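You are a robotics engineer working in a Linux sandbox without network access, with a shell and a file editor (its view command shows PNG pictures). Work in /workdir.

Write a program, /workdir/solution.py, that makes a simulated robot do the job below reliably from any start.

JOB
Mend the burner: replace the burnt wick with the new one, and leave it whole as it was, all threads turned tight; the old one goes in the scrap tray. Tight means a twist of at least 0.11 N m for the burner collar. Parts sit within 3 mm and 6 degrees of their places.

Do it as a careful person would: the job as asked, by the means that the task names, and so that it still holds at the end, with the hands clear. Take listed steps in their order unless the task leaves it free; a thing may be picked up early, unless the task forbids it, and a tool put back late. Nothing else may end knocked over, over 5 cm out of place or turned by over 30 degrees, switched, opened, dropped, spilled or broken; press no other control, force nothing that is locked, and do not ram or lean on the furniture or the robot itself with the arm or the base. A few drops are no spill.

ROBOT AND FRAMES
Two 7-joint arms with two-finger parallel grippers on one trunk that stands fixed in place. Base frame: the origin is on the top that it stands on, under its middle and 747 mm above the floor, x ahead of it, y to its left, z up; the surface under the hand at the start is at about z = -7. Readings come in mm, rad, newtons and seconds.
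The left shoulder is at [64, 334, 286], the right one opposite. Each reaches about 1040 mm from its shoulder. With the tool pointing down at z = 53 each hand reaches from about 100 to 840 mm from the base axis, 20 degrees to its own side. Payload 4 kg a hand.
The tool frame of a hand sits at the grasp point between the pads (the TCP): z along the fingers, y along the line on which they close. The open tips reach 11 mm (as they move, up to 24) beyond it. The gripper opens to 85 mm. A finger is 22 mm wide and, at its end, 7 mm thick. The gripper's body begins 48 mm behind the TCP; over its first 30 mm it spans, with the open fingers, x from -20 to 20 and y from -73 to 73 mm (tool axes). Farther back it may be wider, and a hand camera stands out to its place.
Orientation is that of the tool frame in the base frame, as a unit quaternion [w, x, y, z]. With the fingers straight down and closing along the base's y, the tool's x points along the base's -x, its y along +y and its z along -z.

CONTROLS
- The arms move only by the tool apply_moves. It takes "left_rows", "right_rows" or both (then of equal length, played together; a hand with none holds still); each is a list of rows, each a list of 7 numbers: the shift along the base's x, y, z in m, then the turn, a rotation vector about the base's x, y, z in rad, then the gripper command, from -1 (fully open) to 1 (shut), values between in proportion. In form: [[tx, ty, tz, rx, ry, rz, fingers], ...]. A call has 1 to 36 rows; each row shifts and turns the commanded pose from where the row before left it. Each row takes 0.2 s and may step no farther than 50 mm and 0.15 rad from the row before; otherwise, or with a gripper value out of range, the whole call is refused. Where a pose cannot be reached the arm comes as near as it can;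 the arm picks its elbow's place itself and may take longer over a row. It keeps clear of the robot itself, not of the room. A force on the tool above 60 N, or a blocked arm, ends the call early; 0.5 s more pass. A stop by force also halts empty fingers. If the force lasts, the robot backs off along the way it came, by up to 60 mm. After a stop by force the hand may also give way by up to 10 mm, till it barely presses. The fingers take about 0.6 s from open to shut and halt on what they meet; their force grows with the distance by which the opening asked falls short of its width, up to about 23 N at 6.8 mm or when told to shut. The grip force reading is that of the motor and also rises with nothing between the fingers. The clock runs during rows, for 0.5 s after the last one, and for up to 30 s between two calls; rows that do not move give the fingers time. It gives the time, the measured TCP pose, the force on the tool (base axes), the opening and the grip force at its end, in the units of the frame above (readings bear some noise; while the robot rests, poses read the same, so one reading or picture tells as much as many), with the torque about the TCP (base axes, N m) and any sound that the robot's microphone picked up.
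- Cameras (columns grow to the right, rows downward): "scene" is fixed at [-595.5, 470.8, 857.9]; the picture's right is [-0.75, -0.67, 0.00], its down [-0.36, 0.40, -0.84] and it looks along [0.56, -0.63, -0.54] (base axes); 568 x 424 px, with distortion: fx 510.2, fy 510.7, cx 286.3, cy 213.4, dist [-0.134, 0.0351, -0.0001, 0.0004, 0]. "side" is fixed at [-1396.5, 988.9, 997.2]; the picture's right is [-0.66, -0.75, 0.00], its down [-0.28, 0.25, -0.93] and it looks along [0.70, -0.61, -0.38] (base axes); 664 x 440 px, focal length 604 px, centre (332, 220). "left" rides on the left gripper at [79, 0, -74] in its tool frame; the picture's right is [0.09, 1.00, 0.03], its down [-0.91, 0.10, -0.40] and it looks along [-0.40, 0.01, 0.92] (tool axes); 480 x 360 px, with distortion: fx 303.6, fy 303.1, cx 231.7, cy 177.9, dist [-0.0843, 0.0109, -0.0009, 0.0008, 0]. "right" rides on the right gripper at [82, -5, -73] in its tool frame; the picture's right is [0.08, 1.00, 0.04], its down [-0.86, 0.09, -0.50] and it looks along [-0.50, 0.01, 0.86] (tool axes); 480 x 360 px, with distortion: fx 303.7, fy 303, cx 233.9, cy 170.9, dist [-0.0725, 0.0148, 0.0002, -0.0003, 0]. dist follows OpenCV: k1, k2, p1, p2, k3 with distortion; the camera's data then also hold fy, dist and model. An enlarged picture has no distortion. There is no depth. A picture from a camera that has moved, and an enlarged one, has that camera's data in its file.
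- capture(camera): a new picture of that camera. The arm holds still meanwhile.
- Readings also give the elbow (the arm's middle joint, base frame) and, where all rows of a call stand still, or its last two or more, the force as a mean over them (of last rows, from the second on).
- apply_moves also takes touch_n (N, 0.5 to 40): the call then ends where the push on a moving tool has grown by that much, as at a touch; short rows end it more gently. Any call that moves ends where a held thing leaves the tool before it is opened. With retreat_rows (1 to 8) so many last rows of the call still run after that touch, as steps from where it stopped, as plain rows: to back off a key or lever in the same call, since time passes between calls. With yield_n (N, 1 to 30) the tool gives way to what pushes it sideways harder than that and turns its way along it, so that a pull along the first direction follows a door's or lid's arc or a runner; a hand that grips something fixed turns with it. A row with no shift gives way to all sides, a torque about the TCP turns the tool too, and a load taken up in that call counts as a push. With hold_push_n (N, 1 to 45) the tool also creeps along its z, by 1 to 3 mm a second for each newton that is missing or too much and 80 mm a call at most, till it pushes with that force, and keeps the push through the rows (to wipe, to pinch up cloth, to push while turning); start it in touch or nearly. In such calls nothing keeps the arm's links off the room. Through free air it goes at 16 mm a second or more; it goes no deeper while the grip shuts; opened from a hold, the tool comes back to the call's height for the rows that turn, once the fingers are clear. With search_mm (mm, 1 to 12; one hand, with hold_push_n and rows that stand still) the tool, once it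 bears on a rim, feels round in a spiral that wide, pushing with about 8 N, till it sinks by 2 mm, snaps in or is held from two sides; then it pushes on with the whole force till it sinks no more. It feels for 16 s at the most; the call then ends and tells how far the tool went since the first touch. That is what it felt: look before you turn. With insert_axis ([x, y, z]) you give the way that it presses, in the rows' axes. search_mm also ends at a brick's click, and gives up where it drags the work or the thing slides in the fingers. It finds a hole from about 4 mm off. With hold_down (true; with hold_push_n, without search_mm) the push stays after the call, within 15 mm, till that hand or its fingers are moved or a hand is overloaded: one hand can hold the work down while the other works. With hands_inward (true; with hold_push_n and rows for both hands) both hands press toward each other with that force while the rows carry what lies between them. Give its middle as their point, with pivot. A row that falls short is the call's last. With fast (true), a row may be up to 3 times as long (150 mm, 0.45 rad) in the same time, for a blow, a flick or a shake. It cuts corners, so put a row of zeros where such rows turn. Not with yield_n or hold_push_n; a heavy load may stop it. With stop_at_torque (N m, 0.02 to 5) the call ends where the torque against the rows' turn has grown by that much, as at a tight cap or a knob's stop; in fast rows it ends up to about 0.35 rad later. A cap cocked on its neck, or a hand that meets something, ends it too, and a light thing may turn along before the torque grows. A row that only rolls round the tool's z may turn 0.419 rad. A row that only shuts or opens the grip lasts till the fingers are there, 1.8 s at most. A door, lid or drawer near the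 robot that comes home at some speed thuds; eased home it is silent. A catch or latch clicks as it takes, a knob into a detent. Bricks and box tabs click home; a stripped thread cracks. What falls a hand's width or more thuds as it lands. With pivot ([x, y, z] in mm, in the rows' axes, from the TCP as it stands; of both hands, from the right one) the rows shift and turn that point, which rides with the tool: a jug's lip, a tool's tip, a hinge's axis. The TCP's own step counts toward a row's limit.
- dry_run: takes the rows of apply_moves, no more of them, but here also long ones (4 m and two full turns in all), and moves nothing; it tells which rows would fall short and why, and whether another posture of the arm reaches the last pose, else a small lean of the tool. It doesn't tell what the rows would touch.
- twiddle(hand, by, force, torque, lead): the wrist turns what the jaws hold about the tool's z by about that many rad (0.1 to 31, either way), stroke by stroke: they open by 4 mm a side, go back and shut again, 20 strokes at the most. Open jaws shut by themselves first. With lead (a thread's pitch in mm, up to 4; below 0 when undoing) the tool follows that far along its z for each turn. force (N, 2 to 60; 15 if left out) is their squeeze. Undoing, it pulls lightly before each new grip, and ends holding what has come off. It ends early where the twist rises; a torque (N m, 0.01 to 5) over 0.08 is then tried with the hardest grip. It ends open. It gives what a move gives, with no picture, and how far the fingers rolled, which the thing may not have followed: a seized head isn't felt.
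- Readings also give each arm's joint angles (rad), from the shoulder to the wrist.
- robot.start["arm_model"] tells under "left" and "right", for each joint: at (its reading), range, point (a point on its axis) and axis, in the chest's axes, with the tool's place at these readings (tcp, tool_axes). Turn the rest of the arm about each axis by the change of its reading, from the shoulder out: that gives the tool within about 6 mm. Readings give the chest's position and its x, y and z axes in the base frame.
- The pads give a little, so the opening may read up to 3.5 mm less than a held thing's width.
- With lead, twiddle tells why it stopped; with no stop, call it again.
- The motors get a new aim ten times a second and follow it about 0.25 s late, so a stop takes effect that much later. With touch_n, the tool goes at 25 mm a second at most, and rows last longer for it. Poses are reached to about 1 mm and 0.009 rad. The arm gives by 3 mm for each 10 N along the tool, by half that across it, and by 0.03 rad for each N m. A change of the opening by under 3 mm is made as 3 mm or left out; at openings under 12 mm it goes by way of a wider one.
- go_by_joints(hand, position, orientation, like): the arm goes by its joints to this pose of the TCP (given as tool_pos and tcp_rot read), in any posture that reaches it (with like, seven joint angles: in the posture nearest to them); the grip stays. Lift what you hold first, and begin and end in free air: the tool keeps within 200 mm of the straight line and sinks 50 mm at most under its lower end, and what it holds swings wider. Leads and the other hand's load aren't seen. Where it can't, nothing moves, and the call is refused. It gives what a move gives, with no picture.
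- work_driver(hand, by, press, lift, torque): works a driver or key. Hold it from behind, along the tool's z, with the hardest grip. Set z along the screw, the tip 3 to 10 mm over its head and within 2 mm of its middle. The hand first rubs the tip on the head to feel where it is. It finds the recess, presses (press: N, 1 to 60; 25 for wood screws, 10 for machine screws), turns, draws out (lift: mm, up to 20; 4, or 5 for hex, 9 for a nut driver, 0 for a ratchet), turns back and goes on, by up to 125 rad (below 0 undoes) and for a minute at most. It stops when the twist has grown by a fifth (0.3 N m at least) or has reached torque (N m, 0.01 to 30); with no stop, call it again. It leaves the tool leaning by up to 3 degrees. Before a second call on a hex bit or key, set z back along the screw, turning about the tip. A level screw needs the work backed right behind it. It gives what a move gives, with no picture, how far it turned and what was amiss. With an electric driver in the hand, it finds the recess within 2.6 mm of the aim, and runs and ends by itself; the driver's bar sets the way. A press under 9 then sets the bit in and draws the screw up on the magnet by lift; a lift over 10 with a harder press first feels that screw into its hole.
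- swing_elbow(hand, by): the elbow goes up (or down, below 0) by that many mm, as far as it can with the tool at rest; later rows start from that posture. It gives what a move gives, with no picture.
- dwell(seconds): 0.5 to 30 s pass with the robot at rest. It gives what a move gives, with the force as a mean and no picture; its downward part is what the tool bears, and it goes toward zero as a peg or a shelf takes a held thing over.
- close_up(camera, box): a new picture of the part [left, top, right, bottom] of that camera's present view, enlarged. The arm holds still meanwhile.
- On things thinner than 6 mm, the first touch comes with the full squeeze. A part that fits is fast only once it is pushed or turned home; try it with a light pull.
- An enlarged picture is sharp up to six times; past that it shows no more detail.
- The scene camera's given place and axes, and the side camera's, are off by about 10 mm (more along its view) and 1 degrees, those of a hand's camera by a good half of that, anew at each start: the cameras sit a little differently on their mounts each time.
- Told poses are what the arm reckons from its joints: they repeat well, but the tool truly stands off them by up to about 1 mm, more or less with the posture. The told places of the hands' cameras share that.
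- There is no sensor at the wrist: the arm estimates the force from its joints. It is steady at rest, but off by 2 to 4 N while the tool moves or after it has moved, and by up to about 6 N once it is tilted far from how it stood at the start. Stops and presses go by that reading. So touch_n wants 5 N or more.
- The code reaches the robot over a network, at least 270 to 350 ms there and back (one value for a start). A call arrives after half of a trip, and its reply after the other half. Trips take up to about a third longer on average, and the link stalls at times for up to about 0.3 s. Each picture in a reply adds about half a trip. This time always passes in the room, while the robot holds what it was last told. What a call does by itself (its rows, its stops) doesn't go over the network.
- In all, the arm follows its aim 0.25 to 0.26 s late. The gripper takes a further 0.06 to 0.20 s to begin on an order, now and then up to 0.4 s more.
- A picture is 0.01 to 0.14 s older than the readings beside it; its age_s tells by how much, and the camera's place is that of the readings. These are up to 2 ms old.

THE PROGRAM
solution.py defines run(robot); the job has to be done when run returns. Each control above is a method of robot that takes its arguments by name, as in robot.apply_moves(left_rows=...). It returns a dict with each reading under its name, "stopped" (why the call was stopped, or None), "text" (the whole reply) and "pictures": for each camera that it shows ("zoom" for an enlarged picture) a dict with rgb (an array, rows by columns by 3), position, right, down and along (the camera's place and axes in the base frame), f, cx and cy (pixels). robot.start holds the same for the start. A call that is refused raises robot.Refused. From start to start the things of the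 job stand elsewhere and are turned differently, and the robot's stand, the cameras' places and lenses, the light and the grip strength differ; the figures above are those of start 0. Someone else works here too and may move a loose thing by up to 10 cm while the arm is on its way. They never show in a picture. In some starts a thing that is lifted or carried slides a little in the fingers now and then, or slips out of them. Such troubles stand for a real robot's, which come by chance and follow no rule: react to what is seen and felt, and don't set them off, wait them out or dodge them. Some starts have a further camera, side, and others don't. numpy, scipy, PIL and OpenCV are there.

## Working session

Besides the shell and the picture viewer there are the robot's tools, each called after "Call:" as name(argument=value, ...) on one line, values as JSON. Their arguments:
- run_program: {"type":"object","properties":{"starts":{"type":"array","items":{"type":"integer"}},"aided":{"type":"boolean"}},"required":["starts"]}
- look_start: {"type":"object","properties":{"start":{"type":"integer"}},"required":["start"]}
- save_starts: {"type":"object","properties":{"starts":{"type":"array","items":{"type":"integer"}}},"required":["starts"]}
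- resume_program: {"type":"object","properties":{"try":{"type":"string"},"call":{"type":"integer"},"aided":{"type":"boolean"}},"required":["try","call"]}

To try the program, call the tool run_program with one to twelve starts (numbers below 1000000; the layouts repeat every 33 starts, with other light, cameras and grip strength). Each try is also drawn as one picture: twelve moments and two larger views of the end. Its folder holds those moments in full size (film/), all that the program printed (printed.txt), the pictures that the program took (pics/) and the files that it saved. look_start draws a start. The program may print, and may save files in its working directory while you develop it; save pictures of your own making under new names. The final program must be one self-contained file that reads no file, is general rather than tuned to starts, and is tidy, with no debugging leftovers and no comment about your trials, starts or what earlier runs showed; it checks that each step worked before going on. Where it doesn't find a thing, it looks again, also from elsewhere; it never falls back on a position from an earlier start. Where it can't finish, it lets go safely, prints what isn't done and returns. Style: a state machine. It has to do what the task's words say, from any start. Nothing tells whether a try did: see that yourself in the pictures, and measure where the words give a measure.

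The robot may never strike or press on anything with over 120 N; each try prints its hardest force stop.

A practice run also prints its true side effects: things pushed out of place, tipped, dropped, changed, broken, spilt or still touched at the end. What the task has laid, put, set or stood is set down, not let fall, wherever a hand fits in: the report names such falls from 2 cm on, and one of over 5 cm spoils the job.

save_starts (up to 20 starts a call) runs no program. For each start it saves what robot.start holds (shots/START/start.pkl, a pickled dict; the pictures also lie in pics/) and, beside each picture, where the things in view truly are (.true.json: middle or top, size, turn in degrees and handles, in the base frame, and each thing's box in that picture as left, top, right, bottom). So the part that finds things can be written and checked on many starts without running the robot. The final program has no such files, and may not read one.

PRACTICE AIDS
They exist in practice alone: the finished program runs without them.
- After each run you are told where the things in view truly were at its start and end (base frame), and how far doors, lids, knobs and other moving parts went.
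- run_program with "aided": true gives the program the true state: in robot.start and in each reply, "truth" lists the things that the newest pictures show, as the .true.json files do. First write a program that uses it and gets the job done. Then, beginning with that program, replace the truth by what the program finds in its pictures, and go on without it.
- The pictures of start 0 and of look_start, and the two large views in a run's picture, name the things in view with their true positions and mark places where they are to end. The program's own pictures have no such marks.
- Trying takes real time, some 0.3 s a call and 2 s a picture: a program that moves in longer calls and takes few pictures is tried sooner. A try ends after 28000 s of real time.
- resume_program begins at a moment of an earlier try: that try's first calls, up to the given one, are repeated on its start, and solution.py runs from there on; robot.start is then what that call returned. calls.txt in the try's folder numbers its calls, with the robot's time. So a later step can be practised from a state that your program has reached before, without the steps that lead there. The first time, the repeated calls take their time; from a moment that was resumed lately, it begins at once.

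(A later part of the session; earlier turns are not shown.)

```bash
cd /workdir && cat dev/src/d_arm.py dev/src/e_view.py
```

```text
# ---------------------------------------------------------------- moving an arm

class Arm:
    """One arm with its gripper and camera. It plans on the other arm standing parked."""

    PARKED = np.array([1.0, -0.33, 0.0, 0.6, 0.0, 0.4, 0.0])

    def __init__(self, robot, name, room):
        self.robot, self.name, self.room = robot, name, room
        self.chain = Chain(robot.start, name)
        self.random = np.random.default_rng(1)
        self.whim = 0.0
        self.load = np.zeros((0, 4))
        self.opening = 85.0
        self.mount, self.calibrated = np.zeros(6), False
        self.read(robot.start)
        self.aim, self.aim_tool = self.pos, self.tool
        self.first_view = View(robot.start["pictures"][name], self)
        self.eye = (self.first_view.pos - self.pos) @ self.tool
        self.gaze = unit(self.first_view.axes @ [0, -0.15, 1]) @ self.tool
        self.plumb = np.arctan2(-self.gaze[0], self.gaze[2])
        self.own = (name, name + " parked")
        room.solids[name + " column"] = self.chain.column
        room.solids[name + " parked"] = np.hstack(self.chain.spheres(self.PARKED[None], self.shape()))[0]
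        room.indoors.widen(np.vstack([room.solids[name] + [0, 0, 0, 15], [*self.chain.foot, 220]]))

    def read(self, reply):
        self.reply = reply
        self.pos = np.array(reply[self.name + "_tool_pos"], float)
        self.tool = Rotation.from_quat(np.roll(reply[self.name + "_tcp_rot"], -1)).as_matrix()
        self.q = np.array(reply[self.name + "_joint angles"], float)
        self.gap = reply[self.name + "_finger_gap"]
        self.force = np.array(reply[self.name + "_contact_force"], float)
        self.torque = np.array(reply[self.name + "_ft_torque"], float)
        self.room.solids[self.name] = np.hstack(self.chain.spheres(self.q[None], self.shape()))[0]

    def shape(self):
        return np.vstack([HAND, finger_beads(self.gap), self.load])

    def clearance(self, q, shape, ignore=()):
        upper, fore, hand = self.chain.spheres(q, shape)
        room = self.room.clearance(np.hstack([upper[:, 4:], fore, hand]), (*self.own, *ignore))
        return np.hstack([room, room_between(upper, hand)])

    # ---- straight moves

    def play(self, steps, **options):
        """Play rows of (shift, turn). True if a touch ended them."""
        grip = float(np.clip(1 - 2 * self.opening / 85, -1, 1))
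        for first in range(0, len(steps), 36):
            part = np.array(steps[first:first + 36], float)
            rows = [[*(step[:3] / 1000).tolist(), *step[3:].tolist(), grip] for step in part]
            self.read(self.robot.apply_moves(**{self.name + "_rows": rows}, **options))
            stopped = self.reply["stopped"] or ("out of reach" if "out of reach" in self.reply["text"] else "")
            if stopped and "touch_n" in options and "as was asked" in stopped:
                way = unit(part[:, :3].sum(0))
                self.aim = self.aim + way * ((self.pos - self.aim) @ way)
                return True
            if stopped:
                self.halted(stopped)
            self.aim = self.aim + part[:, :3].sum(0)
            self.aim_tool = rot(part[:, 3:].sum(0)) @ self.aim_tool
        return False

    def halted(self, why):
        self.aim, self.aim_tool = self.pos, self.tool
        raise (OutOfReach if why == "out of reach" else Setback)(why)

    def move(self, pos, tool=None, step=25.0, **options):
        shift = pos - self.aim
        turn = np.zeros(3) if tool is None else rotvec(tool @ self.aim_tool.T)
        count = int(np.ceil(max(norm(shift) / step, norm(turn) / 0.14, 1)))
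        return self.play([np.r_[shift, turn] / count] * count, **options)

    def shift(self, by, **options):
        return self.move(self.aim + by, **options)

    def touch_down(self, pos, beyond):
        """Sink till something bears the tool, which should be at pos. A touch higher up counts if it is felt twice."""
        last = np.inf
        while self.move(pos - beyond * UP, step=1, touch_n=5):
            if not pos[2] + 2.5 < self.pos[2] < last - 1.5:
                return True
            last = self.pos[2]
            self.shift(2 * UP)
        return False

    def roll(self, angle, wait=0, step=0.2, **options):
        """Turn about the vertical, after so many rows at rest."""
        count = int(np.ceil(abs(angle) / step))
        self.play([np.zeros(6)] * wait + [np.r_[0, 0, 0, UP * angle / max(count, 1)]] * count, **options)

    def grip(self, opening):
        if abs(opening - self.opening) > 0.5:
            self.opening = opening
            self.play([np.zeros(6)])

    # ---- choosing a posture, and getting there

    def choose(self, routes, costs, shape, ignore=()):
        """Of routes (lists of poses joined by straight moves), the best one that the arm can follow.

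        Gives its index, the posture to begin it in and its whole cost, or None.
        """
        if not routes:
            return None
        ignore = ("left", "right", *self.own, *ignore)
        pos, tool = (np.array([[pose[k] for pose in route] for route in routes]) for k in (0, 1))
        poses = [(pos[:, 0], tool[:, 0])]
        for k in range(1, pos.shape[1]):
            shift, turn = pos[:, k] - pos[:, k - 1], rotvec(tool[:, k] @ tool[:, k - 1].transpose(0, 2, 1))
            count = int(np.ceil(max(norm(shift).max() / 35, norm(turn).max() / 0.3, 1)))
            poses += [(pos[:, k - 1] + shift * part, rot(turn * part) @ tool[:, k - 1])
                      for part in np.linspace(0, 1, count + 1)[1:]]
        room = np.min([self.room.clearance(carried(shape, *pose), ignore) for pose in poses], axis=0)
        costs = np.array(costs, float) + self.whim * self.random.random(len(routes))
        order = [i for i in np.argsort(costs + self.crowding(room)) if room[i].min() > 0]
        for first in range(0, len(order), 36):
            index = np.repeat(order[first:first + 36], 30)
            q = self.random.uniform(self.chain.low, self.chain.high, (len(index), 7)) * [1, .5, .7, 1, .7, 1, 1]
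            q[::30] = self.q
            q, miss = self.chain.solve(q, pos[index, 0], tool[index, 0], 24, keep_off=0.12)
            begin, margin, space = q, np.full(len(q), 0.5), np.full((len(q), 1), Room.AMPLE)
            good = miss < 1e-3
            for pose in poses:
                index, begin, q, margin, space = (a[good] for a in (index, begin, q, margin, space))
                if not len(q):
                    break
                last, (q, miss) = q, self.chain.solve(q, pose[0][index], pose[1][index], 2)
                margin = np.minimum(margin, self.chain.margin(q))
                space = np.minimum(space, self.clearance(q, shape, ignore))
                good = (miss < 0.03) & (margin > 0.08) & (space.min(1) > 0) & (np.abs(q - last).max(1) < 0.5)
            else:
                if good.any():
                    elbow, detour = self.chain.forward(q)[0][:, 3, 2], 0.8 if len(self.load) else 0.12
                    total = (costs[index] + self.crowding(space) + 8 * (0.5 - margin) ** 2
                             + (np.maximum(600 - elbow, 0) / 200) ** 2 + detour * norm(begin - self.q))
                    best = np.argmin(np.where(good, total, np.inf))
                    return index[best], begin[best], total[best]
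        return None

    @staticmethod
    def crowding(room):
        return ((1 - np.clip(room / 25, 0, 1)) ** 2).sum(-1)

    def joint_path(self, goal):
        """Postures that lead to the goal with room to spare, by two random trees."""
        shape = self.shape()
        ends = np.array([self.q, goal])
        at_ends = self.clearance(ends, shape) - 2

        def free(a, b):
            q = np.linspace(a, b, int(np.abs(b - a).max() / 0.05) + 2)
            need = np.minimum((at_ends + 20 * norm(q[:, None] - ends)[..., None]).min(1), 25)
            return (self.clearance(q, shape) >= need).all()

        if free(*ends):
            return list(ends)
        trees = [[[ends[0]]], [[ends[1]]]]
        for turn in range(1500):
            mine, other = trees[turn % 2], trees[1 - turn % 2]
            wish = ends[0] + self.random.random() * (goal - ends[0]) + self.random.normal(0, 0.3 + turn / 500, 7)
            wish = np.clip(wish, self.chain.low + 0.12, self.chain.high - 0.12)
            branch = min(mine, key=lambda b: norm(b[-1] - wish))
            new = branch[-1] + (wish - branch[-1]) * min(1, self.random.uniform(0.2, 1.5) / norm(wish - branch[-1]))
            if not free(branch[-1], new):
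                continue
            mine.append(branch + [new])
            meet = min(other, key=lambda b: norm(b[-1] - new))
            if free(new, meet[-1]):
                rest = (mine[-1] + meet[::-1])[::1 - 2 * (turn % 2)]
                path = [rest[0]]
                while len(rest) > 1:
                    far = next((k for k in range(len(rest) - 1, 1, -1) if free(rest[0], rest[k])), 1)
                    rest = rest[far:]
                    path.append(rest[0])
                return path
        raise OutOfReach("there is no free way for the %s arm" % self.name)

    def travel(self, goal, pose=None):
        """Go by the joints to a posture, in hops that are short enough to keep to the checked path."""
        if pose is not None and np.abs(goal - self.q).max() < 0.06:
            self.move(*pose)
            return
        path = self.joint_path(goal)
        hops = [q for a, b in zip(path, path[1:]) for q in np.linspace(a, b, int(np.abs(b - a)[:6].max() / 0.8) + 2)[1:]]
        while hops:
            _, _, (tcp,), (tool,) = self.chain.forward(hops[0][None])
            if pose is not None and len(hops) == 1:
                tcp, tool = pose
            quaternion = np.roll(Rotation.from_matrix(tool).as_quat(), 1)
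            try:
                self.read(self.robot.go_by_joints(hand=self.name, position=tcp.tolist(),
                                                  orientation=quaternion.tolist(), like=hops[0].tolist()))
            except self.robot.Refused as refusal:
                if np.abs(hops[0] - self.q).max() < 0.15:
                    raise Setback(str(refusal))
                hops.insert(0, (self.q + hops[0]) / 2)
                continue
            if self.reply["stopped"]:
                self.halted(self.reply["stopped"])
            self.aim, self.aim_tool = tcp, tool
            hops.pop(0)

    def begin(self, routes, costs, shape=None, ignore=()):
        """Go to the start of the best of the routes and give its index."""
        choice = self.choose(routes, costs, self.shape() if shape is None else shape, ignore)
        if choice is None:
            raise OutOfReach("the %s arm has no room or reach for this step" % self.name)
        self.travel(choice[1], routes[choice[0]][0])
        return choice[0]

    def park(self):
        """Stand upright, out of the other arm's way."""
        if norm(self.chain.forward(self.PARKED[None])[2] - self.pos) > 30:
            self.travel(self.PARKED)

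    # ---- looking

    def viewing(self, point, distance, azimuth, pitch):
        """The pose in which the camera has the point in the clear part of its picture."""
        tool = tool_down(azimuth, pitch)
        return point - tool @ (self.eye + distance * self.gaze), tool

    def look(self):
        reply = self.robot.capture(camera=self.name)
        return View(reply["pictures"][self.name], self)

    def look_closely(self, solid, margin):
        """An enlarged picture of the solid's place."""
        camera, spheres = self.first_view, solid.spheres()
        camera.correct(self.mount)
        sides = camera.axes.T[:2] @ camera.tool @ self.tool.T
        points = np.vstack([spheres[:, :3] + (1.2 * spheres[:, 3:] + margin) * side for side in (*sides, *-sides)])
        pixels = camera.project((points - self.pos) @ self.tool @ camera.tool.T + camera.tcp)
        low, high = np.clip([pixels.min(0), pixels.max(0)], 0, camera.size)
        half = camera.size * np.clip(((high - low) / camera.size).max(), 1 / 6, 1) / 2
        if half[0] > 0.42 * camera.size[0]:
            return self.look()
        middle = np.clip((low + high) / 2, half, camera.size - half)
        box = np.round(np.r_[middle - half, middle + half]).astype(int).tolist()
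        return View(self.robot.close_up(camera=self.name, box=box)["pictures"]["zoom"], self)


# ---------------------------------------------------------------- pictures

def backdrop(image, width):
    """The median of a logarithmic picture over windows of this width."""
    small = cv2.resize(image, None, fx=min(15 / width, 1), fy=min(15 / width, 1), interpolation=cv2.INTER_AREA)
    return cv2.resize(cv2.medianBlur(np.uint8(45 * small + 0.5), 15) / np.float32(45), image.shape[::-1])


class View:
    """An undistorted picture of a hand's camera."""

    def __init__(self, picture, arm):
        self.f, self.centre = picture["f"], np.array([picture["cx"], picture["cy"]])
        self.rgb = np.ascontiguousarray(picture["rgb"], np.uint8)
        self.size = np.array(self.rgb.shape[1::-1])
        if picture.get("dist") is not None:
            lens = self.matrix() * [[1, 1, 1], [1, picture["fy"] / self.f, 1], [1, 1, 1]]
            maps = cv2.initUndistortRectifyMap(lens, np.array(picture["dist"], float), None, self.matrix(),
                                               tuple(self.size.tolist()), cv2.CV_32FC1)
            self.rgb = cv2.remap(self.rgb, *maps, cv2.INTER_CUBIC, borderMode=cv2.BORDER_REPLICATE)
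        self.told_pos = np.array(picture["position"], float)
        self.told_axes = rot(rotvec(np.column_stack([picture["right"], picture["down"], picture["along"]])))
        self.tcp, self.tool, self.gap = arm.pos, arm.tool, arm.gap
        self.known = {}
        self.correct(arm.mount)

    def correct(self, mount):
        """Allow for how the camera truly sits: a shift and a turn in its own axes."""
        self.pos = self.told_pos + self.told_axes @ mount[:3]
        self.axes = self.told_axes @ rot(mount[3:])

    def matrix(self):
        return np.array([[self.f, 0, self.centre[0]], [0, self.f, self.centre[1]], [0, 0, 1.0]])

    def project(self, points):
        local = (points - self.pos) @ self.axes
        return self.f * local[..., :2] / np.maximum(local[..., 2:], 1.0) + self.centre

    def rays(self, pixels):
        flat = (pixels - self.centre) / self.f
        return flat @ self.axes[:, :2].T + self.axes[:, 2]

    def at_height(self, pixels, z):
        rays = self.rays(pixels)
        return self.pos + rays * ((z - self.pos[2]) / np.minimum(rays[..., 2], -0.05))[..., None]

    def holds(self, points, border=3):
        pixels = self.project(points)
        return ((pixels >= border) & (pixels < self.size - 1 - border)).all(-1)

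    def behind_hand(self, points, margin=1.5):
        """Which points the fingers and the gripper's body hide."""
        out, tip = self.gap / 2, tip_reach(self.gap)
        boxes = np.array([[[-11, out, tip - 40], [11, out + 7, tip]], [[-11, out, tip - 58], [11, out + 14, tip - 6]],
                          [[-18, out + 4, -70], [18, out + 30, tip - 42]], [[-20, -1, -110], [20, 66, -52]]])
        boxes = np.concatenate([boxes, np.sort(boxes * [1, -1, 1], axis=1)]) + [[-margin], [margin]]
        eye = (self.pos - self.tcp) @ self.tool
        way = (points - self.pos) @ self.tool + 1e-9
        ends = (boxes - eye) / way[..., None, None, :]
        enter, leave = ends.min(-2).max(-1), ends.max(-2).min(-1)
        return ((enter < leave) & (enter < 1) & (leave > 0)).any(-1)

    def sees(self, points, solids=()):
        seen = self.holds(points) & ~self.behind_hand(points)
        for solid in solids:
            seen &= ~solid.hides(points, self.pos)
        return seen

    def fingers(self):
        """The pixels that the hand may hide."""
        coarse = np.stack(np.meshgrid(*(np.arange(2, n, 4) for n in self.size)), -1)
        mask = self.behind_hand(self.pos + 500 * self.rays(coarse), margin=4).astype(np.uint8)
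        return cv2.resize(mask, tuple(self.size.tolist()), interpolation=cv2.INTER_NEAREST) > 0

    def sample(self, image, points):
        pixels = np.clip(self.project(points) + 0.5, 0, self.size - 1).astype(int)
        return image[pixels[..., 1], pixels[..., 0]]

    def tint(self, name, per_mm):
        """How much each pixel has of a colour, from 0 to 1. Light and dark are meant against what lies close by."""
        key = name, round(2 * np.log2(per_mm))
            r, g, b = np.log(cv2.GaussianBlur(self.rgb.astype(np.float32), (0, 0), 0.6) + 5).transpose(2, 0, 1)
            if name == "rust":
                image = ramp(r - g, 0.3, 0.5) * ramp(g - b, 0.08, 0.25)
            elif name == "red":
                image = ramp(r - g - 0.8 * np.maximum(g - b, 0), -0.2, 0.8)
            elif name == "brass":
                image = ramp(g - b, 0.35, 0.6) * ramp(r - g, 0.7, 0.5)
            elif name == "light":
                image = ramp(b - backdrop(b, 45 * per_mm), 0.08, 0.35) * ramp(np.abs(r - b), 0.6, 0.4)
            elif name == "dark":
                image = ramp(backdrop(r, 45 * per_mm) - r, 0.1, 0.4)
            else:
                smooth = cv2.GaussianBlur(g, (0, 0), 1.5 * per_mm)
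                image = ramp(ndimage.morphological_gradient(smooth, int(8 * per_mm) | 1), 0.2, 0.08)
            image[[0, -1]] = image[:, [0, -1]] = 0
            self.known[key] = image

    def slopes(self, blur):
        """The slopes of brightness and two colour differences, and how steep a real edge is at least."""
        level = max(0, round(2 * np.log2(max(blur, 0.1) / 0.8)))
        if level not in self.known:
            tone = np.sqrt(self.rgb + np.float32(12)) @ np.float32([[.33, .9, .3], [.34, -.9, .3], [.33, 0, -.6]])
            gy, gx = np.gradient(cv2.GaussianBlur(tone, (0, 0), 0.8 * 2 ** (level / 2)), axis=(0, 1))
            grain = np.sqrt(np.percentile((gx ** 2 + gy ** 2)[::3, ::3].sum(2), 30))
            self.known[level] = gx, gy, 2.5 * grain + 0.01 / 2 ** (level / 2)
        return self.known[level]

    def directions(self, blur):
        """For each pixel a complex number: its angle is twice the edge normal's, its size near 1 on a clear edge."""
        gx, gy, noise = self.slopes(blur / 2)
        both = np.dstack([(gx ** 2 - gy ** 2).sum(2), 2 * (gx * gy).sum(2)])
        both /= (gx ** 2 + gy ** 2).sum(2, keepdims=True) + 2 * noise ** 2
        field = cv2.GaussianBlur(both, (0, 0), blur) @ np.complex64([1, 1j])
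        field[[0, -1]] = field[:, [0, -1]] = field[self.fingers()] = 0
        return field


def stereo_points(view, others):
    """Points on the edges in a view, matched in views from beside it by sweeping level planes."""
    def detail(rgb):
        grey = np.sqrt(rgb.astype(np.float32).mean(2) + 8)
        return cv2.GaussianBlur(grey, (0, 0), 0.8) - cv2.GaussianBlur(grey, (0, 0), 2.5)

    def window(image):
        return cv2.blur(image, (7, 7))

    mine, theirs = detail(view.rgb), [detail(other.rgb) for other in others]
    energy = window(mine * mine)
    baseline = max(norm(other.pos - view.pos) for other in others)
    inverse = np.arange(1e-6, 1 / max(view.pos[2] - 350, 130), 0.7 / (view.f * baseline))
    to_ray = view.axes @ np.linalg.inv(view.matrix())
    match = np.zeros((len(inverse), *mine.shape), np.float32)
    for k, w in enumerate(inverse):
        for other, image in zip(others, theirs):
            homography = other.matrix() @ other.axes.T @ (np.eye(3) - w * np.outer(view.pos - other.pos, UP)) @ to_ray
            warped = cv2.warpPerspective(image, homography, mine.shape[::-1],
                                         flags=cv2.INTER_LINEAR | cv2.WARP_INVERSE_MAP)
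            match[k] += window(mine * warped) / (energy + window(warped * warped) + 2e-4)
    slope = np.hypot(*np.gradient(mine))
    rows, cols = np.nonzero((match.max(0) > 0.85) & (slope > np.maximum(0.02, window(slope))) & ~view.fingers())
    scores = match[:, rows, cols]
    best = np.clip(scores.argmax(0), 1, len(inverse) - 2)
    before, peak, after = (scores[best + k, np.arange(len(best))] for k in (-1, 0, 1))
    rival = np.where(np.abs(np.arange(len(inverse))[:, None] - best) > 4, scores, 0).max(0)
    level = best + np.clip(0.5 * (after - before) / np.maximum(2 * peak - before - after, 1e-6), -0.5, 0.5)
    found = np.column_stack([cols, rows, level])[peak - rival > 0.15]
    found = found[cKDTree(found).query_ball_point(found, 6, return_length=True) >= 14]
    return view.at_height(found[:, :2], view.pos[2] - 1 / np.interp(found[:, 2], np.arange(len(inverse)), inverse))
```

```bash
cd /workdir && cat dev/src/f_solid.py
```

```text
# ---------------------------------------------------------------- the burner's parts

# Each part is made of tubes (foot, top, radius, bore, chamfer), as they stand in a burner of nominal size.
WICK = {"rod": (11.8, 61.2, 3.5, 0, 0.8), "plug": (61.2, 70.0, 5.5, 0, 0.8), "flange": (70.0, 71.6, 11.3, 0, 0),
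        "sleeve": (71.6, 90.7, 6.25, 0, 1.0), "tip": (90.7, 98.0, 3.5, 0, 1.0)}
TUBES = {
    "jar": {"body": (0.0, 54.0, 29.6, 0, 2.2), "step": (54.0, 59.6, 22.4, 0, 0), "neck": (59.6, 70.0, 12.0, 6.25, 0)},
    "old wick": WICK,
    "new wick": WICK,
    "collar": {"nut": (60.6, 75.0, 16.2, 6.75, 0)},
    "guard": {"wall": (54.0, 97.0, 24.45, 23.25, 0)},
    "cap": {"hood": (75.0, 103.2, 9.3, 0, 0), "knob": (103.2, 120.4, 6.65, 0, 2.0)},
}
# The colours that tell a part, each with its weight.
TINTS = {
    "jar": {},
    "old wick": {"rod": ("dark", 0.8), "sleeve": ("light", 1.2), "tip": ("dark", 0.7)},
    "new wick": {"rod": ("light", 1.2), "sleeve": ("light", 0.4), "tip": ("light", 0.3)},
    "collar": {"nut": ("brass", 0.6)},
    "guard": {"wall": ("rust", 0.6)},
    "cap": {"hood": ("brass", 0.3), "knob": ("dark", 0.3)},
}


class Solid:
    """Parts that share an axis, placed in the room. The origin is where the jar's foot is, or would be."""

    def __init__(self, parts, origin, scale=1.0, frame=np.eye(3)):
        self.parts, self.origin, self.scale, self.frame = tuple(parts), np.array(origin, float), scale, frame
        self.tubes = {name: tube for part in parts for name, tube in TUBES[part].items()}
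        self.foot = min(tube[0] for tube in self.tubes.values())
        self.top = max(tube[1] for tube in self.tubes.values())
        self.radius = scale * max(tube[2] for tube in self.tubes.values())
        self.axis = frame[:, 2]
        self.middle = self.at((self.foot + self.top) / 2)
        self.lowest = min(min(self.at(a)[2], self.at(b)[2]) - r * scale * norm(self.axis[:2])
                          for a, b, r, _, _ in self.tubes.values())
        self.upright = self.axis[2] > 0.7
        self.leans = not (self.upright or -0.02 < self.axis[2] < 0.2)

    def at(self, height):
        return self.origin + self.axis * height * self.scale

    def place(self, local):
        return self.origin + self.scale * local @ self.frame.T

    def local(self, points):
        return (points - self.origin) @ self.frame / self.scale

    def made_of(self, *parts):
        return Solid(parts, self.origin, self.scale, self.frame)

    def without(self, name):
        return self.made_of(*(part for part in self.parts if part != name))

    def moved(self, shift, turn=np.eye(3), about=None, growth=1.0):
        about = self.middle if about is None else about
        return Solid(self.parts, about + shift + growth * turn @ (self.origin - about),
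                     self.scale * growth, turn @ self.frame)

    def changed(self, change):
        """The change is a shift, a turn and a growth, seven numbers in all."""
        return self.moved(change[:3], rot(change[3:6]), growth=1 + change[6])

    def spheres(self):
        return np.vstack([beads(self.at(min(a + r / 2, (a + b) / 2)), self.at(max(b - r / 2, (a + b) / 2)),
                                r * self.scale, int((b - a) / max(r, 8)) + 1) for a, b, r, _, _ in self.tubes.values()])

    def hides(self, points, eye):
        start = self.local(points)
        way = self.local(eye) - start
        way[:, 2] += 1e-9
        nearest = -(start * way)[:, :2].sum(1) / ((way[:, :2] ** 2).sum(1) + 1e-9)
        blocks = [(a + c, b - c, r, bore) for a, b, r, bore, c in self.tubes.values()]
        blocks += [(a, b, r - c, bore) for a, b, r, bore, c in self.tubes.values() if c]
        a, b, r, bore = np.array(blocks).T[..., None]
        ends = np.clip((np.array([a + 0.1, b - 0.1]) - start[:, 2]) / way[:, 2], 0, 1)
        enter, leave = ends.min(0), ends.max(0)
        spans = np.array([enter, leave, np.clip(nearest, enter, leave)])
        off_axis = np.hypot(start[:, 0] + spans * way[:, 0], start[:, 1] + spans * way[:, 1])
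        return ((leave > enter) & (off_axis[2] < r - 0.1) & (off_axis[:2].max(0) > bore + 0.1)).any(0)

    def outline(self, view, spacing):
        """Points (in the solid's frame) on the edges that face the view, and their normals in the picture."""
        eye = self.local(view.pos)
        points, tangents = [], []
        for a, b, r, bore, c in self.tubes.values():
            rings = [(r, a + c), (r, b - c)] + [(bore, a), (bore, b)] * (bore > 0) + [(r - c, b)] * (c > 0.8)
            for radius, z in rings:
                angle = np.linspace(0, 2 * np.pi, int(2 * np.pi * radius / spacing) + 1, endpoint=False) + z
                points.append(np.column_stack([radius * np.cos(angle), radius * np.sin(angle), z + 0 * angle]))
                tangents.append(np.column_stack([-np.sin(angle), np.cos(angle), 0 * angle]))
            if norm(eye[:2]) > r:
                count = int((b - a) / spacing * norm(unit(eye - UP * b)[:2]))
                for side in (-1, 1):
                    edge = r * heading(azimuth_of(eye) + side * np.arccos(r / norm(eye[:2])))
                    points.append(edge + np.linspace(a + c, b - c, count + 2)[1:-1, None] * UP)
                    tangents.append(np.tile(UP, (count, 1)))
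        points, tangents = np.vstack(points), np.vstack(tangents)
        seen = ~self.hides(self.place(points), view.pos)
        points, tangents = points[seen], tangents[seen]
        along = unit(view.project(self.place(points + 0.1 * tangents)) - view.project(self.place(points)))
        return points, along[:, ::-1] * [1, -1]

    def skin(self, view):
        """Each telling colour, its weight, and points (in the solid's frame) that have it and face the view."""
        ring = np.array([heading(angle) for angle in np.arange(20) * np.pi / 10])
        patches = []
        for tube, (tint, weight) in (pair for part in self.parts for pair in TINTS[part].items()):
            a, b, r, bore, _ = self.tubes[tube]
            levels = np.linspace(a, b, 9)[1:-1]
            faces = [(ring * r + UP * z, ring) for z in levels]
            if r - bore < 2:
                faces += [(ring * bore + UP * z, -ring) for z in levels]
            else:
                faces += [(ring * (r + bore) / 2 + UP * z, ring * 0 + UP * side) for z, side in ((a, -1), (b, 1))]
            local, outward = np.concatenate(faces, axis=1)
            facing = (outward * unit(self.local(view.pos) - local)).sum(1) * ~self.hides(self.place(local), view.pos)
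            if facing.max() > 0:
                patches.append((tint, weight / max(len(self.parts) - 2, 1), local[facing > 0.7 * facing.max()]))
        if self.tubes == WICK and abs(self.axis[2]) < 0.5:
            for across, along in (((-5, 0, 5), (-5, 115)), ((-24, 24), (15, 35, 55, 75, 95))):
                patches.append(("plain", 1.0, np.array(list(itertools.product([0.0], across, along)))))
        return patches


# ---------------------------------------------------------------- fitting parts to pictures

Matches = collections.namedtuple("Matches", "local normals pixels sure sought")


def freedom(shifts=(), turns=(), growth=0.0):
    """The changes that a fit may make, each about as large as it is expected to be."""
    rows = [[*v, 0, 0, 0, 0] for v in shifts] + [[0, 0, 0, *v, 0] for v in turns]
    return np.array(rows + [[0] * 6 + [growth]] * (growth > 0), float)


def match_edges(view, solid, reach, others=()):
    """For points on the solid's outline, the picture's likeliest edge within so many mm."""
    per_mm = view.f / norm(solid.middle - view.pos)
    span = max(reach * per_mm, 1.6)
    local, normals = solid.outline(view, max(0.7, 2 / per_mm))
    seen = view.sees(solid.place(local), others)
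    local, normals = local[seen], normals[seen]
    if not seen.any():
        return Matches(local, normals, normals, np.zeros(0), len(seen))
    pixels = view.project(solid.place(local))
    offsets = np.linspace(-1.25 * span, 1.25 * span, 21)
    places = (pixels[:, None] + normals[:, None] * offsets[:, None]).astype(np.float32)
    gx, gy, noise = view.slopes(span / 5)
    gx, gy = (cv2.remap(g, places, None, cv2.INTER_CUBIC) for g in (gx, gy))
    nx, ny = normals.T[:, :, None, None]
    edge = np.sqrt(np.maximum(((gx * nx + gy * ny) ** 2 - 2 * (gx * ny - gy * nx) ** 2).sum(2), 0))
    before, here, after = edge[:, :-2], edge[:, 1:-1], edge[:, 2:]
    sure = np.where((here > before) & (here >= after), here ** 2 / (here ** 2 + noise ** 2), 0)
    best = np.arange(len(local)), (sure * here ** 0.3 * np.exp(-(offsets[1:-1] / span) ** 2)).argmax(1)
    part = 0.5 * (after - before)[best] / np.maximum((2 * here - before - after)[best], 1e-9)
    found = offsets[1:-1][best[1]] + np.clip(part, -0.5, 0.5) * span / 8
    return Matches(local, normals / span, pixels + normals * found[:, None], sure[best], len(seen))


def misses(view, solid, matches):
    """How far the matched edges lie from the outline, as a share of the reach."""
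    return ((view.project(solid.place(matches.local)) - matches.pixels) * matches.normals).sum(1)


def settle(errors, x, weights, rounds=3):
    """Robust least squares; each unknown is expected to lie within about 1 of zero."""
    for _ in range(rounds):
        now = errors(x)
        slopes = np.array([(errors(x + 1e-3 * way) - now) / 1e-3 for way in np.eye(len(x))])
        trust = weights / (1 + (now / 0.45) ** 2) ** 2
        x = x - np.linalg.solve((slopes * trust) @ slopes.T + np.eye(len(x)), (slopes * trust) @ now + x)
    return x


def fit(solid, views, free, reaches=(3, 2, 1.2, 0.8, 0.6), others=(), in_view=0.3):
    """Bring the solid onto its edges in the views, and give the share of its outline that they bear out.

    That share counts for less if less of the outline is in view than expected.
    """
    x = np.zeros(len(free))
    for reach in reaches:
        matches = [match_edges(view, solid.changed(x @ free), reach, others) for view in views]
        sure = np.concatenate([m.sure for m in matches])
        if len(sure) < 10:
            return solid, 0.0

        def errors(trial):
            moved = solid.changed(trial @ free)
            return np.concatenate([misses(view, moved, m) for view, m in zip(views, matches)])

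        x = settle(errors, x, 2 * sure)
    count = max(len(sure), in_view * sum(m.sought for m in matches))
    return solid.changed(x @ free), sure @ np.exp(-(errors(x) / 0.7) ** 2) / count


def colour_faults(view, solid, others=()):
    """By how much, from 0 to 1, the view falls short of each of the solid's colours, and their weights."""
    per_mm, faults = view.f / norm(solid.middle - view.pos), []
    for tint, weight, local in solid.skin(view):
        points = solid.place(local)
        points = points[view.sees(points, others)]
        if len(points):
            faults.append((1 - view.sample(view.tint(tint, per_mm), points).mean(), weight))
    return np.array(faults or [(0.5, 0.6)]).T


def search(view, shapes, radius, keep, plane=LEVEL, others=(), screen=np.zeros((0, 3))):
    """Slide the shapes along the plane, within the radius, and give the placings that suit the view best.

    The other solids may hide a part of a shape; no shape is sought behind the points of the screen.
    """
    centre, wide = shapes[0].middle, radius > 50
    distance = norm(centre - view.pos)
    per_mm = view.f / distance
    step = max(1.6 / per_mm, min(radius / 15, 2.5))
    field, random = view.directions(0.6 * step * per_mm), np.random.default_rng(0)
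    line = np.arange(-(radius // step), radius // step + 1) * step
    shifts = np.stack(np.meshgrid(line, line), -1).reshape(-1, 2) @ plane
    shifts = shifts[(norm(shifts) <= radius) & view.holds(centre + shifts, -25 * per_mm)]
    shifts = shifts[cKDTree(view.project(screen)).query(view.project(centre + shifts))[0] > 20 * per_mm]
    tiles = np.round(shifts[:, :2] / (0.36 * distance)) @ [1, 1000]
    found = []
    for tile, shape in itertools.product(np.unique(tiles), shapes):
        tried = shifts[tiles == tile]
        there = shape.moved(tried.mean(0))
        local, normals = there.outline(view, step)
        order = random.permutation(np.flatnonzero(view.sees(there.place(local), others) | wide))
        if len(order) < 8:
            continue
        edges, wanted = shape.place(local[order]), (normals[order] @ [1, -1j]) ** 2
        skin = [(view.tint(tint, per_mm), weight, shape.place(random.permutation(patch)))
                for tint, weight, patch in (there.skin(view) if wide else [])]
        for count, share in ((2, 0.05), (8, 0.03), (40, 0)):
            score = (view.sample(field, edges[:4 * count] + tried[:, None]) * wanted[:4 * count]).real.mean(1)
            for image, weight, patch in skin:
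                score += weight * view.sample(image, patch[:count] + tried[:, None]).mean(1)
            best = np.argsort(-score)[:int(share * (len(tried) + 1000)) + 12]
            score, tried = score[best], tried[best]
        found += zip(score, itertools.repeat(shape), tried)
    chosen = []
    for _, shape, shift in sorted(found, key=lambda entry: -entry[0]):
        rivals = [c for c in chosen if wide or shape.scale == c.scale and shape.axis @ c.axis > 0.7]
        if all(norm(shape.middle + shift - c.middle) > (40 if wide else 3) for c in rivals):
            chosen.append(shape.moved(shift))
            if len(chosen) == keep:
                break
    return chosen


def calibrate(views, solids, burner, doubt):
    """How the camera truly sits, and where the burner stands, from its outlines as fitted in single views.

    Also gives how many mm the outlines are then still off.
    """
    matches = [match_edges(view, solid, 0.7) for view, solid in zip(views, solids)]
    sure = [m.sure * np.exp(-(misses(view, solid, m) / 0.5) ** 2) for view, solid, m in zip(views, solids, matches)]
    weights = np.concatenate([12 * s / s.sum() for s in sure])
    free, spread = freedom(doubt * np.eye(3), growth=doubt / 200), np.array([4, 4, 12, 0.008, 0.008, 0.008])

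    def errors(x):
        moved = burner.changed(x[:4] @ free)
        for view in views:
            view.correct(x[4:] * spread)
        return np.concatenate([misses(view, moved, m) for view, m in zip(views, matches)])

    x = settle(lambda trial: errors(trial) / 100, np.zeros(10), weights * 100 ** 2, rounds=4)
    return x[4:] * spread, burner.changed(x[:4] @ free), 0.7 * np.sqrt(np.average(errors(x) ** 2, weights=weights))
```

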